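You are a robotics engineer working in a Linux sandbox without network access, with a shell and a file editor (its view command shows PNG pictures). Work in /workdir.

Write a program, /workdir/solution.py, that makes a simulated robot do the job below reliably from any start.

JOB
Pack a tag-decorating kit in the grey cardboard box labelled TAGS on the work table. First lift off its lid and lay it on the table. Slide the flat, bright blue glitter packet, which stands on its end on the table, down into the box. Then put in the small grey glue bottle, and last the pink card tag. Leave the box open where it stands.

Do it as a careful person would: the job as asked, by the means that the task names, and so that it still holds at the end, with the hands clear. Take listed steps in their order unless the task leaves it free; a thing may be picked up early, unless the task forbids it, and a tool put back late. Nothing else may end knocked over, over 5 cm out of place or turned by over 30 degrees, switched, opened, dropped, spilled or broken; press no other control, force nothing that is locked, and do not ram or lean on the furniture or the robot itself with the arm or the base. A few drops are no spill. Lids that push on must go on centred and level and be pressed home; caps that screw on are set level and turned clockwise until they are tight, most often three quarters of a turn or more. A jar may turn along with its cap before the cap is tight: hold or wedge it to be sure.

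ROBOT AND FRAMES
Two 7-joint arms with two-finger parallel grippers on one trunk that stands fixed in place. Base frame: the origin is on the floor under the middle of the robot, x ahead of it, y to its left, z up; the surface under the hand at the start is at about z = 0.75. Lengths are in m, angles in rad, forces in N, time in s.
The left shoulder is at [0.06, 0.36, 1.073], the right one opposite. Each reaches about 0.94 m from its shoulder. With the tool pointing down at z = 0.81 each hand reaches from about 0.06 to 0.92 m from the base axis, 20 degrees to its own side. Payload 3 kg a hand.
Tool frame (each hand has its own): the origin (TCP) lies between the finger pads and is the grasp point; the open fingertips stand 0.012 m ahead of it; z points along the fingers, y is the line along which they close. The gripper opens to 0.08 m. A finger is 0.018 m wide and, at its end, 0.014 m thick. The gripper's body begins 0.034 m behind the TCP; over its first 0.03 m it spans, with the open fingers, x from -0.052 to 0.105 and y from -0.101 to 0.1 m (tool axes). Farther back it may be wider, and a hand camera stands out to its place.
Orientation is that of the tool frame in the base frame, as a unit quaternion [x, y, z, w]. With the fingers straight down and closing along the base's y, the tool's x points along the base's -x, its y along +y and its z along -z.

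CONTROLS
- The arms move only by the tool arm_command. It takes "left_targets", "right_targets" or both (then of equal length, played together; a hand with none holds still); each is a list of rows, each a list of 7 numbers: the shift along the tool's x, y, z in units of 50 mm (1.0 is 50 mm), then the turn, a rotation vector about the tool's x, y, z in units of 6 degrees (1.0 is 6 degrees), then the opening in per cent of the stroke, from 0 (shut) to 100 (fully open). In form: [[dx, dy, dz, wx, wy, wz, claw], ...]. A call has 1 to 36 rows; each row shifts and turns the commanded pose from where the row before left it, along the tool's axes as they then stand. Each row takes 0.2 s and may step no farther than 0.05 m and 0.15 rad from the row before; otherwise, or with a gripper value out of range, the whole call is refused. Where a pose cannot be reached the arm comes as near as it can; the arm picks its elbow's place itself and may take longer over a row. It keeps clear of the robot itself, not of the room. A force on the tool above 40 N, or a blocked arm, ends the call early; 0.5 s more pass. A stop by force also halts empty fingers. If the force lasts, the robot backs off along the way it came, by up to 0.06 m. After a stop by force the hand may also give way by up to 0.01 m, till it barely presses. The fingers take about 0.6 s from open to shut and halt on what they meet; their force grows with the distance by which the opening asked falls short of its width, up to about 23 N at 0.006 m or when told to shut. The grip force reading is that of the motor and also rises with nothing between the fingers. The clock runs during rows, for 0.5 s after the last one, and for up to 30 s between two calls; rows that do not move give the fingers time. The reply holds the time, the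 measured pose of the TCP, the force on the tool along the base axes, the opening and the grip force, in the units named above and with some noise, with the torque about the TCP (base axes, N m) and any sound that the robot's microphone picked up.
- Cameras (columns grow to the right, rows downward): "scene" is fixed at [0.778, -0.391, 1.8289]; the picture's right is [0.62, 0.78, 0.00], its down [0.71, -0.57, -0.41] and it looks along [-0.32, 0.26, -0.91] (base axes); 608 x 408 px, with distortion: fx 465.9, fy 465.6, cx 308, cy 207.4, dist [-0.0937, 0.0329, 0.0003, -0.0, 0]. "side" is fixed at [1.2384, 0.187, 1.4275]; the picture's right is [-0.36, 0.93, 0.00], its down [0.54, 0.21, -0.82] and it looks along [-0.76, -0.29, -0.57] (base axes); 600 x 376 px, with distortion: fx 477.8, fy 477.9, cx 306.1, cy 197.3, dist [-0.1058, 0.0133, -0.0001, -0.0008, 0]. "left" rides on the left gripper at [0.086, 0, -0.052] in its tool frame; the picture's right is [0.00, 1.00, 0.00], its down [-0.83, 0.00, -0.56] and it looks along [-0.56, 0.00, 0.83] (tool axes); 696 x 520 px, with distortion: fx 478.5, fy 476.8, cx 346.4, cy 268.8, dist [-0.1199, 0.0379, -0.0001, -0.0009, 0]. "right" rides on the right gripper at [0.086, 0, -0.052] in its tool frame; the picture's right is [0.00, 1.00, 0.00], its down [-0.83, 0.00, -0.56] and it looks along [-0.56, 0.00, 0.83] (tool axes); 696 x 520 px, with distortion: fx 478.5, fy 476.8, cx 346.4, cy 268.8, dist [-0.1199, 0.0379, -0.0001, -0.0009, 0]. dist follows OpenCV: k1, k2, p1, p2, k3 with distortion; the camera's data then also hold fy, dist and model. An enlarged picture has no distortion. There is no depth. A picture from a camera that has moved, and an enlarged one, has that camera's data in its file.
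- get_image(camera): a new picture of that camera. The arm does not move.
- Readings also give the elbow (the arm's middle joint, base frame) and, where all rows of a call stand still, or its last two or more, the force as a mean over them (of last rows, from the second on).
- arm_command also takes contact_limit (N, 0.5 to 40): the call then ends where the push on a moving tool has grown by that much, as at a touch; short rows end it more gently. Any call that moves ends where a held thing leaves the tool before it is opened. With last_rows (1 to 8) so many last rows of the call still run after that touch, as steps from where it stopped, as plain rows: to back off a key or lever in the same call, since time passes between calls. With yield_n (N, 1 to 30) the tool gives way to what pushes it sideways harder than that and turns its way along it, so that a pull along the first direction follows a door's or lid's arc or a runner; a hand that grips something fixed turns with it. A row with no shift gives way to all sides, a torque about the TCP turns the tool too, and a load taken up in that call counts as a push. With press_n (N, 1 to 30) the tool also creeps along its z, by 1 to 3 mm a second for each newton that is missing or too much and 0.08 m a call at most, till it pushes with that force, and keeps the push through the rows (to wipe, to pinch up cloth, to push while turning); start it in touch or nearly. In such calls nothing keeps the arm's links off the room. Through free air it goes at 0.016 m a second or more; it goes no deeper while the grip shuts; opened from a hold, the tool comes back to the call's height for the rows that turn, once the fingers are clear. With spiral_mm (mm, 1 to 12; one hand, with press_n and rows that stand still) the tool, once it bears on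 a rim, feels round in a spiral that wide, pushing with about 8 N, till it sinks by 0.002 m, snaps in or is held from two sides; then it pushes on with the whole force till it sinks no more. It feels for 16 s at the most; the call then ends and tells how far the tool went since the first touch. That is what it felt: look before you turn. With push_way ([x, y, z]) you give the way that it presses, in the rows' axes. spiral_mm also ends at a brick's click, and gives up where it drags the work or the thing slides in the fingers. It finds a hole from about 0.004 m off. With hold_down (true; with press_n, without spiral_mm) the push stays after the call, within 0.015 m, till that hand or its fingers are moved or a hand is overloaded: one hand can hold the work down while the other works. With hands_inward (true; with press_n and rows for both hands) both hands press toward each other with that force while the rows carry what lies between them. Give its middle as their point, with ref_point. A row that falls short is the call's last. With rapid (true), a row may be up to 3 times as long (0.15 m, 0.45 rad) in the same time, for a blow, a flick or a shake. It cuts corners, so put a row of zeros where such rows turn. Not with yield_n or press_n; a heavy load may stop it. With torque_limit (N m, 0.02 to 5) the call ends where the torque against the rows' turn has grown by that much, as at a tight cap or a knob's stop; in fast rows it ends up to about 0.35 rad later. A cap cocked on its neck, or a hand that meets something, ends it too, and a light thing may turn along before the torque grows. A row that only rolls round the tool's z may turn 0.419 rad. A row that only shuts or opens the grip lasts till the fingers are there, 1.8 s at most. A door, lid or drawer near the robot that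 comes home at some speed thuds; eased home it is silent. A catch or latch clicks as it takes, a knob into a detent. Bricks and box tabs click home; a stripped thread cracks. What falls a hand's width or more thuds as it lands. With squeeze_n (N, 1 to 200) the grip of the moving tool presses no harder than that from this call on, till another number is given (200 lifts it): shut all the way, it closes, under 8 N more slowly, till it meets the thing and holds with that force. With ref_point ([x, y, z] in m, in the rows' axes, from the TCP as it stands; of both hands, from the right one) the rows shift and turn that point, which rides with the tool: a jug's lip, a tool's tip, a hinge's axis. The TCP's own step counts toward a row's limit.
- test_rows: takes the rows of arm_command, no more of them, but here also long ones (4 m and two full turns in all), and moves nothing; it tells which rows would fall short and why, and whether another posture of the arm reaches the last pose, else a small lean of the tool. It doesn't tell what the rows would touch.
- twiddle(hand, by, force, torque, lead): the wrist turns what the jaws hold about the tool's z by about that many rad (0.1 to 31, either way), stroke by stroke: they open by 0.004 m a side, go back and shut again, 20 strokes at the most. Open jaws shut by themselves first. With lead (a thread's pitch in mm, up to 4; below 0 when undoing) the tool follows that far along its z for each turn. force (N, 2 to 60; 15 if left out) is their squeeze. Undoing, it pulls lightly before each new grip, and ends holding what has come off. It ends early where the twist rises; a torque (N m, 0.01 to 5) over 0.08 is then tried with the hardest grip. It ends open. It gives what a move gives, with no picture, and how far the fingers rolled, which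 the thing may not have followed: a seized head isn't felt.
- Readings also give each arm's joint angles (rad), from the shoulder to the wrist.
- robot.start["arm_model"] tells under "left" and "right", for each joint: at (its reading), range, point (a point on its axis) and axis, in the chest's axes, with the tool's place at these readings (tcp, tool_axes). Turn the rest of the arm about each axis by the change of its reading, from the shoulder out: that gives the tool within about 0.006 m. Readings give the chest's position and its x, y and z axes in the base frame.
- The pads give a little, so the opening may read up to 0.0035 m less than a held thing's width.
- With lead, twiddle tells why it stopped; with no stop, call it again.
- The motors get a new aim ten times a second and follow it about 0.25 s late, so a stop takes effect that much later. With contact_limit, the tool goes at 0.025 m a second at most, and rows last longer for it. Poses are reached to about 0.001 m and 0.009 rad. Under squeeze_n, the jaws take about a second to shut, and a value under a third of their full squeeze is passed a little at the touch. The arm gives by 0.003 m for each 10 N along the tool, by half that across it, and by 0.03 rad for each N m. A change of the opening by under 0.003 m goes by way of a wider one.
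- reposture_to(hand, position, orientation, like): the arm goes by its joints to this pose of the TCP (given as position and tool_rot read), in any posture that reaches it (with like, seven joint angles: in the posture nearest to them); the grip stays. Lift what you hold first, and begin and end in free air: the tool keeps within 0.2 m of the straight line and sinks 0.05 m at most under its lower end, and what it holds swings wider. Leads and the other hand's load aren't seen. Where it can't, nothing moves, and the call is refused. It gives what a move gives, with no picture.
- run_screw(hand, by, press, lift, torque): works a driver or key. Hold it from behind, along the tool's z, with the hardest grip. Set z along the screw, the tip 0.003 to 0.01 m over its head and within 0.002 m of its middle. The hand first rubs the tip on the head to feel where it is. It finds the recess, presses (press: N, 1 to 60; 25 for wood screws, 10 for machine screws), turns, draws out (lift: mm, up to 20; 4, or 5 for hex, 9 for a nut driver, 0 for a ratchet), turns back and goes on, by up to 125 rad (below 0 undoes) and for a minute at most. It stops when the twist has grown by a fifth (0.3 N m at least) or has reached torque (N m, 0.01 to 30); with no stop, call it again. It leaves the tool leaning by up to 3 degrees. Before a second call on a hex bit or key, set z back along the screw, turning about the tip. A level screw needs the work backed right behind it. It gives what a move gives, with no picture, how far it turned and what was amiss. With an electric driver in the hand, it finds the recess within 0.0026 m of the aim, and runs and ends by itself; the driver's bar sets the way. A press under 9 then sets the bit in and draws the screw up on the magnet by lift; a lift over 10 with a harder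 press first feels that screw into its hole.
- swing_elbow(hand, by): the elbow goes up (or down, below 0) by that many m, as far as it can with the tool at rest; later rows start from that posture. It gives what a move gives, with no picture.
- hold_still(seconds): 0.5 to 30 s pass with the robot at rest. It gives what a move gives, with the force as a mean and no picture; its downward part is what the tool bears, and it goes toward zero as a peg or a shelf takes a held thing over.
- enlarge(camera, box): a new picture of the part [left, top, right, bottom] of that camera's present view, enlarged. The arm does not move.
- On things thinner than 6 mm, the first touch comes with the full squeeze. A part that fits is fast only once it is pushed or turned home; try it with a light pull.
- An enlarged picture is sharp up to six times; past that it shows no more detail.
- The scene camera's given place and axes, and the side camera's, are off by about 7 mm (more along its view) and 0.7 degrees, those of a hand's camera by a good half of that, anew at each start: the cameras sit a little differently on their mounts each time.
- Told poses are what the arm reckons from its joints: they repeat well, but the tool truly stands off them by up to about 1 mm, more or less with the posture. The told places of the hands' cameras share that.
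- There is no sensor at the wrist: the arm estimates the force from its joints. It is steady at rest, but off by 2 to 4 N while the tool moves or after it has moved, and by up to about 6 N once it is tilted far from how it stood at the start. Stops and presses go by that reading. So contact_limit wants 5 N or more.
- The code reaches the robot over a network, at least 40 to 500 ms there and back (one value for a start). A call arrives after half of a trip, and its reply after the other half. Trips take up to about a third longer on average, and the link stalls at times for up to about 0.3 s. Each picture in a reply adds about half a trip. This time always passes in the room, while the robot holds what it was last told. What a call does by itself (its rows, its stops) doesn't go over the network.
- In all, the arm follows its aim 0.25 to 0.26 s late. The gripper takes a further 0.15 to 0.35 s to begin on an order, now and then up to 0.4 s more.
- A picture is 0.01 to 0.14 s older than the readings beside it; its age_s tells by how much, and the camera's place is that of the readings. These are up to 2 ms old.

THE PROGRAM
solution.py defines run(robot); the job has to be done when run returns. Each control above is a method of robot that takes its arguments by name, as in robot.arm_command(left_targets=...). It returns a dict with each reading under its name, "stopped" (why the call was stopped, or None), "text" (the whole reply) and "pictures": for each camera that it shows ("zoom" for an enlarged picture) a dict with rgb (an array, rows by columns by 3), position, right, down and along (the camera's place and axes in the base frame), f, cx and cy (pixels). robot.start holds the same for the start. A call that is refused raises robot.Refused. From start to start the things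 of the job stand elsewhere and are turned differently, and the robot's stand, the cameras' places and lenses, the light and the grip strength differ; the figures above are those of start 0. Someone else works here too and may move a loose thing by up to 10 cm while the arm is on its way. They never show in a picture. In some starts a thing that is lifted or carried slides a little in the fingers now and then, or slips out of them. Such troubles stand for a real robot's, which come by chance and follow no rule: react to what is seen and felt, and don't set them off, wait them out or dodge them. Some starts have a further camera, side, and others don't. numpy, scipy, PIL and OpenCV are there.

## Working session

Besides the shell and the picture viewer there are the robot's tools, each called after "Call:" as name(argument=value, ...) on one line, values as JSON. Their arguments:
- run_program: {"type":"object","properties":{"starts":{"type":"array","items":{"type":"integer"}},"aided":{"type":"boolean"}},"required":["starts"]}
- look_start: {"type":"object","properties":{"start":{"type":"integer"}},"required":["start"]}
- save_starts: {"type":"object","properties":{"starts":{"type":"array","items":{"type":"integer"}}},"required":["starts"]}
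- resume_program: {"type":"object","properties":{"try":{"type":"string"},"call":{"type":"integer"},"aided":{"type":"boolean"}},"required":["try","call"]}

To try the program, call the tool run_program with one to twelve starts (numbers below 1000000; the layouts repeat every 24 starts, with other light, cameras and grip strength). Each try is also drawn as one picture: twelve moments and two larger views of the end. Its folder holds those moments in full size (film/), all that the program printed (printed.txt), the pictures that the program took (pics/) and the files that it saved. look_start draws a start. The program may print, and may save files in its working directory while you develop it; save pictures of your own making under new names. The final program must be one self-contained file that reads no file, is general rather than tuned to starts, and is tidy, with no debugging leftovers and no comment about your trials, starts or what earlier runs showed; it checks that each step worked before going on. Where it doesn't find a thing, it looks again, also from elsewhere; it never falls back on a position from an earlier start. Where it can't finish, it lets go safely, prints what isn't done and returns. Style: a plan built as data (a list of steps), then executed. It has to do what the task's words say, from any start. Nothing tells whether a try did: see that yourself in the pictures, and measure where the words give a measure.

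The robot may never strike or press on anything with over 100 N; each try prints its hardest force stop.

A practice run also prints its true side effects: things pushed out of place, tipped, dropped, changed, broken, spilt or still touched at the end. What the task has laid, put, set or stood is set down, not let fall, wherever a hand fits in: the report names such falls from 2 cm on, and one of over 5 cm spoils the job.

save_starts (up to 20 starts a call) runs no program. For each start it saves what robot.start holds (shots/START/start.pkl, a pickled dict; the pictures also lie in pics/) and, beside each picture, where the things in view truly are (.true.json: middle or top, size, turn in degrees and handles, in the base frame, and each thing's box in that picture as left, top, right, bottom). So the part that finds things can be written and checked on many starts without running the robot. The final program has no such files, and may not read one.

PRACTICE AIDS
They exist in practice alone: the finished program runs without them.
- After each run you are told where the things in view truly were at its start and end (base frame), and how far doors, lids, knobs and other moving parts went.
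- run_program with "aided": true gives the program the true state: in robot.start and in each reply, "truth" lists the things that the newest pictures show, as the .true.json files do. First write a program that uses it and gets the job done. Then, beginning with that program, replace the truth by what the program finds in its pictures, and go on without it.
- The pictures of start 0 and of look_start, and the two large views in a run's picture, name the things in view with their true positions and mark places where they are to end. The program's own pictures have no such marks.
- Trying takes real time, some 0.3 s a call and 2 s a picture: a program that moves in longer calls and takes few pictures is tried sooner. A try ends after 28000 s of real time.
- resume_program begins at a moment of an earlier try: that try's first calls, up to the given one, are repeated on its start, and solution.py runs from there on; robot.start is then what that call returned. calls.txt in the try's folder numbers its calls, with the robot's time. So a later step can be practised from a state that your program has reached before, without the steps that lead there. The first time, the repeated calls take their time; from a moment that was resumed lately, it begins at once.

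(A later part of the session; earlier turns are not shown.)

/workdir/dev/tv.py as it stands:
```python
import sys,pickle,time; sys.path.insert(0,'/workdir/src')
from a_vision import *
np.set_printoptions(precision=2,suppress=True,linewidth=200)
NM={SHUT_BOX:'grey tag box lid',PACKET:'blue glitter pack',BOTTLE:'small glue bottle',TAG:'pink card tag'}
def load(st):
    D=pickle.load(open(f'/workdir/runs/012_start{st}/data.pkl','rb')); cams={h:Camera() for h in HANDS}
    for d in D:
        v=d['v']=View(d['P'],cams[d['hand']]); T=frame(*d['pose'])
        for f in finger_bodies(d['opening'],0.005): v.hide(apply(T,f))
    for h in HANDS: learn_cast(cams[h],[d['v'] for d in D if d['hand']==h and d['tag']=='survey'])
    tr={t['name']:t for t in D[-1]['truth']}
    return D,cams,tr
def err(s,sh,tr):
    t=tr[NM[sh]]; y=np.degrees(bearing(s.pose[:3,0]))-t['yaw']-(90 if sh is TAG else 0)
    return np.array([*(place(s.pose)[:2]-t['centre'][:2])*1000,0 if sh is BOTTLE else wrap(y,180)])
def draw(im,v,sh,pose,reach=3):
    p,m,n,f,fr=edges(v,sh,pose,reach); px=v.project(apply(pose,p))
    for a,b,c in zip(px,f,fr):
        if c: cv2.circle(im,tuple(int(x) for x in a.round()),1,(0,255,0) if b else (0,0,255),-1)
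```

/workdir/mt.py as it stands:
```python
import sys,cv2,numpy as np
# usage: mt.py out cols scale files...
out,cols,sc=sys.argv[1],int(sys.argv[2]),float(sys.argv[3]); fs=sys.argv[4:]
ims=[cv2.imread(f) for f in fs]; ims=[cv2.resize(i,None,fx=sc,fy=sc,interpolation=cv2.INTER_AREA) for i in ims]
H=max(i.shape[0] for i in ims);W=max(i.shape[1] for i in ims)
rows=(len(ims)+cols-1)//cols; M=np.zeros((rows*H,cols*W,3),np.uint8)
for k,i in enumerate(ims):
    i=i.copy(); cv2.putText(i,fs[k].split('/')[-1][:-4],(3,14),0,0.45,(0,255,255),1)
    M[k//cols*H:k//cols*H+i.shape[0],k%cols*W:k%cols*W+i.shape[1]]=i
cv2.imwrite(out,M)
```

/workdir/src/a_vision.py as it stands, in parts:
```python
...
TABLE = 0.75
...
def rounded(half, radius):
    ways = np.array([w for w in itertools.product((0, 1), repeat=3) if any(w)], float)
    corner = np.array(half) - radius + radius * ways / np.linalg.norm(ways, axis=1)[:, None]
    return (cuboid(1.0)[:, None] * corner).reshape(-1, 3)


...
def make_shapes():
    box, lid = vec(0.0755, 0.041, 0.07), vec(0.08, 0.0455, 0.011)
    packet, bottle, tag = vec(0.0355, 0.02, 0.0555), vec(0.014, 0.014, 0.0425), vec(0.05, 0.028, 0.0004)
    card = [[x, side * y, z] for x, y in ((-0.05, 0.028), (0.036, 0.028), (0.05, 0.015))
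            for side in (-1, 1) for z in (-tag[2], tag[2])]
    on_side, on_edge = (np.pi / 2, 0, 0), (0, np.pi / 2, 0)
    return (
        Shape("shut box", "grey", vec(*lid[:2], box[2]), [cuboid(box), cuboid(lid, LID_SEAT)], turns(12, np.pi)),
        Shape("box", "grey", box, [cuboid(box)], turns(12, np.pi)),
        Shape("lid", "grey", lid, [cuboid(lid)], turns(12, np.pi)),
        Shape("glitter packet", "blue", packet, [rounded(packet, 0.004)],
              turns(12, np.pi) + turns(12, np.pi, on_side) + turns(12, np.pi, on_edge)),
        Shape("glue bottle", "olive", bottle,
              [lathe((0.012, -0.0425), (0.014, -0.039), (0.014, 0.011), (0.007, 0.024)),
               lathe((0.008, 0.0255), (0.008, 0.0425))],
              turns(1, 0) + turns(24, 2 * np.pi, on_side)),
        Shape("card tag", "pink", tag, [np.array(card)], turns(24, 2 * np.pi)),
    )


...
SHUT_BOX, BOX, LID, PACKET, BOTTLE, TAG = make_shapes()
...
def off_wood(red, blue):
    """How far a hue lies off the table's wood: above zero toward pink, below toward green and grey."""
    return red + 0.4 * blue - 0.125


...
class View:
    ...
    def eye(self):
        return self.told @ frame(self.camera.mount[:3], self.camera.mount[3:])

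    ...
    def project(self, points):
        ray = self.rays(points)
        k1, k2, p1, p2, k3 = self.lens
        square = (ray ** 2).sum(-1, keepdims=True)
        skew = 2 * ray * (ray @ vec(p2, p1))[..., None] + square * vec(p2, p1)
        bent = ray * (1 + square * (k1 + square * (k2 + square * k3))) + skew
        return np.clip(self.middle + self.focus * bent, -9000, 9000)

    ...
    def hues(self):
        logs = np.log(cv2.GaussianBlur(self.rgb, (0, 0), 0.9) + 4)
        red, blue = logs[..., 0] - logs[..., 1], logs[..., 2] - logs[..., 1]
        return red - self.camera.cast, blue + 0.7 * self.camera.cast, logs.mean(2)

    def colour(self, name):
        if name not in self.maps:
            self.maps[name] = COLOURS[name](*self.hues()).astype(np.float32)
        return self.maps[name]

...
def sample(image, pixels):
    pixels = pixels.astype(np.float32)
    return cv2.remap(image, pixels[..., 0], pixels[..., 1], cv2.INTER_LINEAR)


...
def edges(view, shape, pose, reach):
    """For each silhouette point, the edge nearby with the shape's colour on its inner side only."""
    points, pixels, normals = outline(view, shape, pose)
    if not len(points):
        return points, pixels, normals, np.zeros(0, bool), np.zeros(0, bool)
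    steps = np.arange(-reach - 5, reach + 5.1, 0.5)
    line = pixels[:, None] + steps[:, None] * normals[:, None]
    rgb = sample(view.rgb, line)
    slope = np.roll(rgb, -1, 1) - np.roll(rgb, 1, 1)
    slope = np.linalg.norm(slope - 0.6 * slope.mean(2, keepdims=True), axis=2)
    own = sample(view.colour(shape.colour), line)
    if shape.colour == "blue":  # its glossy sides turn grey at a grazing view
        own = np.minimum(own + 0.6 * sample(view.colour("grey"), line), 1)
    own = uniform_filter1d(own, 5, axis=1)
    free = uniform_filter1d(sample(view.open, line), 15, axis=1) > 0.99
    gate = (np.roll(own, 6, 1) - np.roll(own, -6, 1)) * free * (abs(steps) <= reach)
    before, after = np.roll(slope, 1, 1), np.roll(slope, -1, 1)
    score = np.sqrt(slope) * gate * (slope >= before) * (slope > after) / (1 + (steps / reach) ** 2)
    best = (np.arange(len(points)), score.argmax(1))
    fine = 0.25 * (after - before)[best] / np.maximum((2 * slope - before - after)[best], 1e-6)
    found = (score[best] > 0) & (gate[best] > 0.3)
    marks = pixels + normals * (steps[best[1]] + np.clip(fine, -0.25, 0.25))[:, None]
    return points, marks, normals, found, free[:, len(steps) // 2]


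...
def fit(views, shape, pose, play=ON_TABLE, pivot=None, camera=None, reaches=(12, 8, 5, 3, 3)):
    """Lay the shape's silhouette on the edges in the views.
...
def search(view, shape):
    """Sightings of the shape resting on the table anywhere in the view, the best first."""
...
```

View /workdir/pics/a.png

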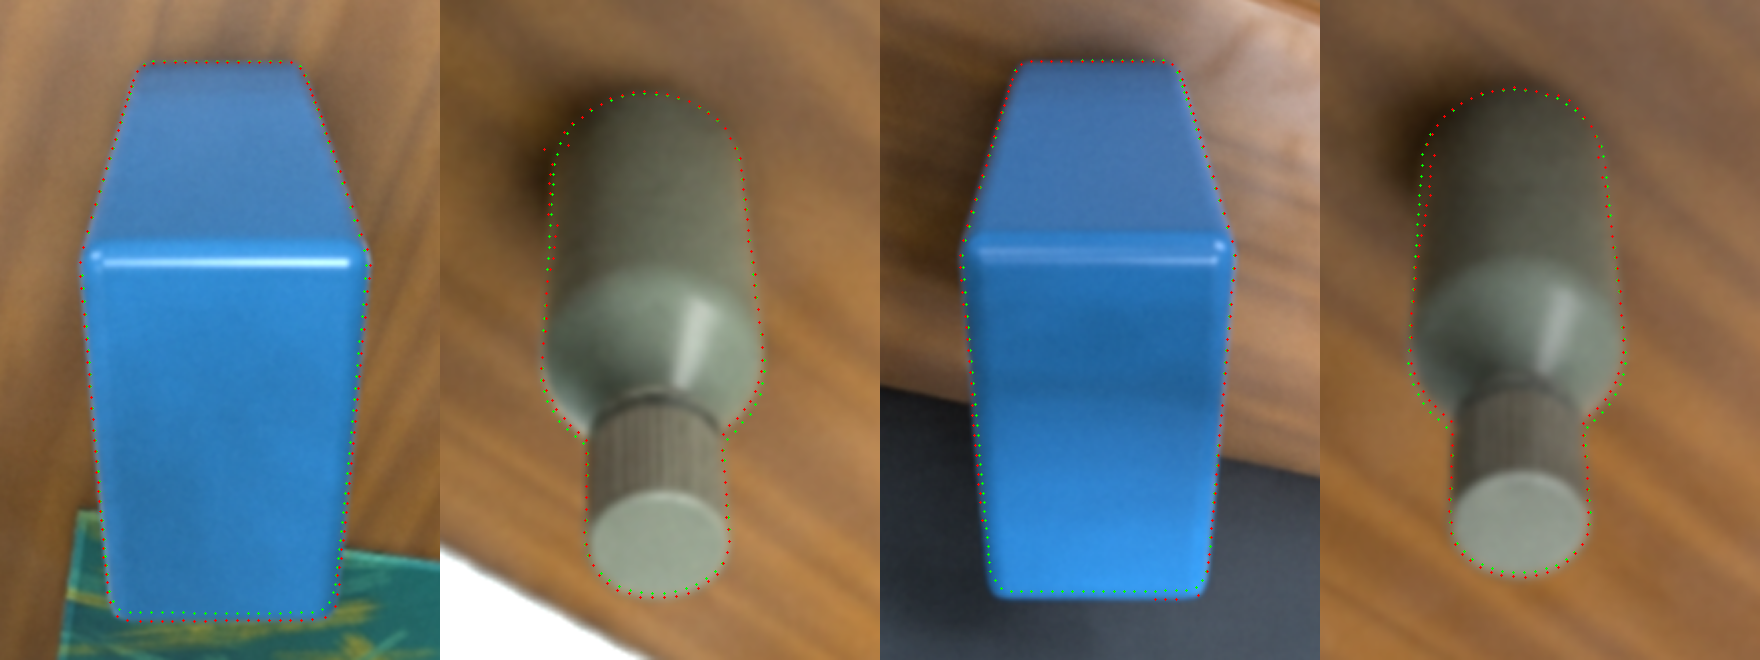

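```bash
cd /workdir && python3 - <<'E'
s=open('src/a_vision.py').read()
s=s.replace("rounded(packet, 0.004)","rounded(packet, 0.0025)").replace("(0.014, 0.011), (0.007, 0.024)","(0.014, 0.0075), (0.007, 0.022)").replace("own + 0.6 *","own + 0.5 *").replace("(gate[best] > 0.3)","(gate[best] > 0.25)")
open('src/a_vision.py','w').write(s)
E
cat > dev/t6.py <<'E'
from tv import *
rows=[]
for st in (25,26,28,29,30,33):
    D,cams,tr=load(st)
    for h,sh in (('right',SHUT_BOX),('left',TAG)):
        vs=[d['v'] for d in D if d['hand']==h and d['tag']=='cal']
        fit(vs,sh,search(vs[1],sh)[0].pose,camera=cams[h],reaches=(20,12,8,5,3,3))
    e=tr['work table']['top'][0]-0.42
    xs=np.arange(e-0.08,e+0.12,0.001); ys=np.arange(-0.4,0.5,0.002)
    X=np.stack(np.broadcast_arrays(xs[None],ys[:,None],TABLE),-1); row=[]
    for i in (0,3,4,5,6,10,11):
        v=D[i]['v']; px=v.project(X); ok=(sample(v.open,px)>0.99)&(sample(v.colour('wood'),px)>0.5)
        r,b,l=[sample(h,px) for h in v.hues()]; w=off_wood(r,b)
        im=np.full((150,200,3),255,np.uint8); im[:,80]=200; im[75]=200
        for f,c,k,o in ((w,(0,0,255),600,0),(l,(0,0,0),80,4.4),(b,(255,0,0),200,-0.35)):
            m=np.array([np.median(f[ok[:,j],j]) if ok[:,j].sum()>15 else np.nan for j in range(len(xs))])
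            for j in range(1,len(xs)):
                if np.isfinite(m[j]+m[j-1]): cv2.line(im,(j-1,int(75-(m[j-1]-o)*k)),(j,int(75-(m[j]-o)*k)),c,1)
        cv2.putText(im,f'{st} v{i} cx{v.eye[0,3]-e:+.2f}',(2,12),0,0.4,(0,120,0)); im[:,0]=0; im[0]=0; row.append(im)
    rows.append(np.hstack(row))
cv2.imwrite('/workdir/pics/a.png',cv2.resize(np.vstack(rows),None,fx=1.2,fy=1.2))
E
python3 dev/t6.py
```

```text
(no output)
```

View /workdir/pics/a.png

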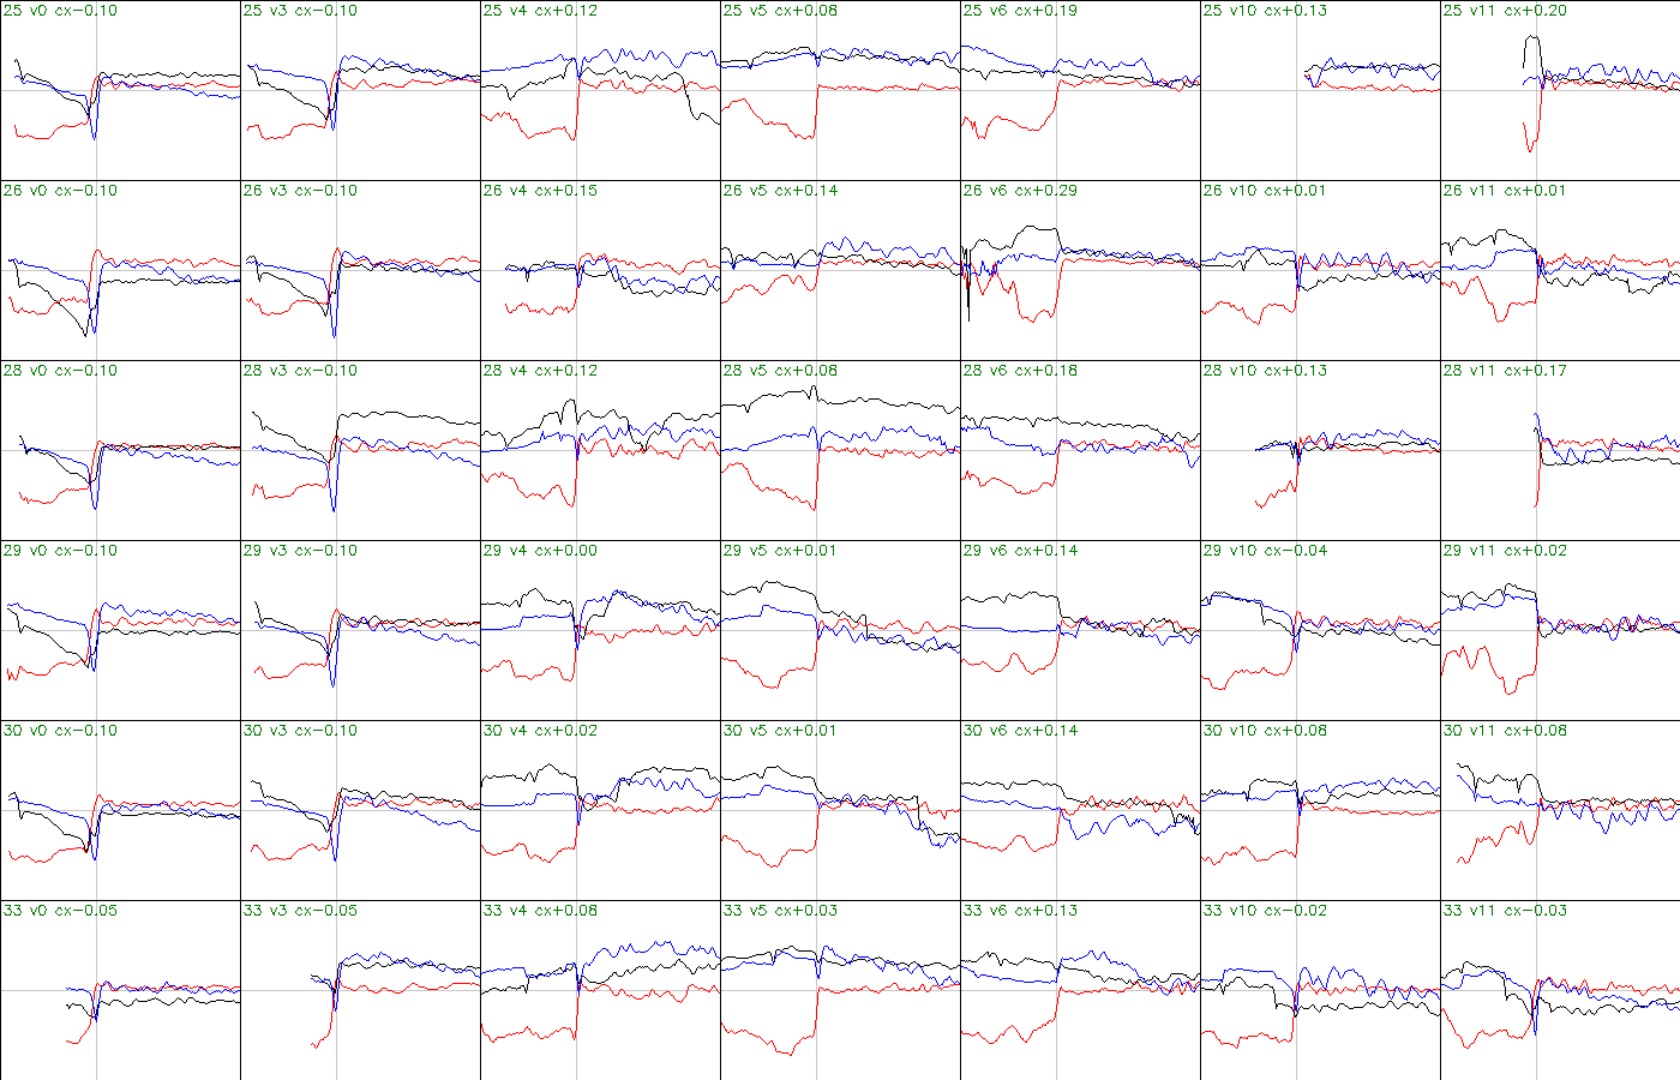

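```bash
cd /workdir && python3 mt.py pics/a.png 3 0.75 runs/010_start2/pics/047_right.png runs/010_start2/pics/065_right.png runs/010_start2/pics/074_right.png runs/010_start2/pics/053_right.png runs/010_start2/pics/071_right.png runs/010_start2/pics/034_right.png; tail -30 runs/009_start3/printed.txt | cut -c1-260
```

```text
>>> op 20 F 10 step 0.003 0.04 hand [-0.0413 -0.0051] 0 got [-0.041 -0.005] 0 [3.0, -1.1, 8.0] None
>>> op 20 F 10 step 0.003 0.04 hand [-0.0027  0.0002] 0 got [0. 0.] 0 [1.6, -1.3, 9.7] None
   TRUE pink card tag [0.429, 0.139, 0.75] -84.0 0
t=22.4 left [0.5009 0.5001 1.0471] err (array([ 0.9,  0.1, -2.9]), array([ 0.1,  0.5, -0.2])) F [-0.6, -1.9, -1.7] op 0.0162 0.0 q [ 0.05 -0.24 -0.34  2.38 -0.1   0.99 -0.23]  
t=27.0 right [0.3518 0.1311 0.8991] err (array([-0.2,  0.2,  0.6]), array([ 0.3, -0.2, -0.1])) F [-2.3, -1.7, 1.8] op 0.0325 0.0 q [ 0.8   0.35  0.44  2.27 -1.72  1.02  0.92]  
t=29.2 right [0.3521 0.1313 0.749 ] err (array([0.1, 0.4, 0.5]), array([ 0.2,  0.1, -0.1])) F [-3.5, 0.2, -0.9] op 0.0325 0.1 q [ 0.88  0.75  0.36  2.12 -1.93  1.13  1.14]  
t=30.8 right [0.3824 0.1345 0.7492] err (array([0.5, 0.5, 0.7]), array([0.2, 0.1, 0. ])) F [-4.7, -1.3, -0.4] op 0.0325 0.1 q [ 0.85  0.76  0.33  2.07 -1.97  1.09  1.11]  
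   TRUE pink card tag [0.429, 0.139, 0.75] -84.0 0
t=33.6 right [0.3823 0.1348 0.7498] err None F [-3.9, -1.3, 2.3] op 0.0099 3.3 q [ 0.85  0.76  0.33  2.07 -1.96  1.09  1.11]  
   TRUE pink card tag [0.429, 0.138, 0.753] -85.0 9
t=35.0 right [0.3842 0.1336 0.7556] err (array([ 1.8, -0.5, -2.9]), array([ 0.2, -0.2, -0.1])) F [-2.8, -1.2, 1.1] op 0.0063 13.6 q [ 0.85  0.74  0.33  2.08 -1.96  1.09  1.11] stopped in row 4 (right hand): the held thing left the tool; the commanded pose is n
   TRUE pink card tag [0.432, 0.138, 0.752] -84.0 2
t=36.9 right [0.3828 0.1342 0.7733] err (array([-0.3,  0. , -0.2]), array([ 0. , -0.1, -0.1])) F [-2.4, -1.0, -0.8] op 0.0041 0.4 q [ 0.84  0.7   0.34  2.1  -1.94  1.08  1.08] stopped in row 5 (right hand): the held thing left the tool; the commanded pose is n
   TRUE pink card tag [0.432, 0.138, 0.76] -84.0 12
t=39.6 right [0.3837 0.1342 0.7981] err (array([-0.6, -0.1, -0.4]), array([ 0. , -0.1, -0.1])) F [-2.2, -2.1, 0.5] op 0.0 37.5 q [ 0.83  0.64  0.36  2.13 -1.91  1.06  1.05]  
   TRUE pink card tag [0.429, 0.138, 0.774] -84.0 28
t=42.4 right [0.3868 0.1345 0.8379] err (array([ 0.5, -0. , -0.6]), array([-0.1,  0.2, -0. ])) F [-2.8, -1.7, -1.4] op 0.0 37.3 q [ 0.8   0.53  0.37  2.17 -1.86  1.02  0.99]  
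   TRUE pink card tag [0.432, 0.138, 0.812] -84.0 30
t=43.6 right [0.3867 0.1345 0.8378] err None F [-2.5, -1.7, -1.4] op 0.0 37.2 q [ 0.8   0.53  0.37  2.17 -1.86  1.02  0.99]  
t=47.5 right [0.4505 0.1005 1.0503] err (array([0.5, 0.5, 0.3]), array([0. , 0. , 0.2])) F [-2.3, -1.4, -1.0] op 0.0 36.8 q [ 0.45  0.2   0.45  1.88 -0.1   1.08 -0.64]  
   TRUE pink card tag [0.45, 0.099, 0.999] -90.0 90
```

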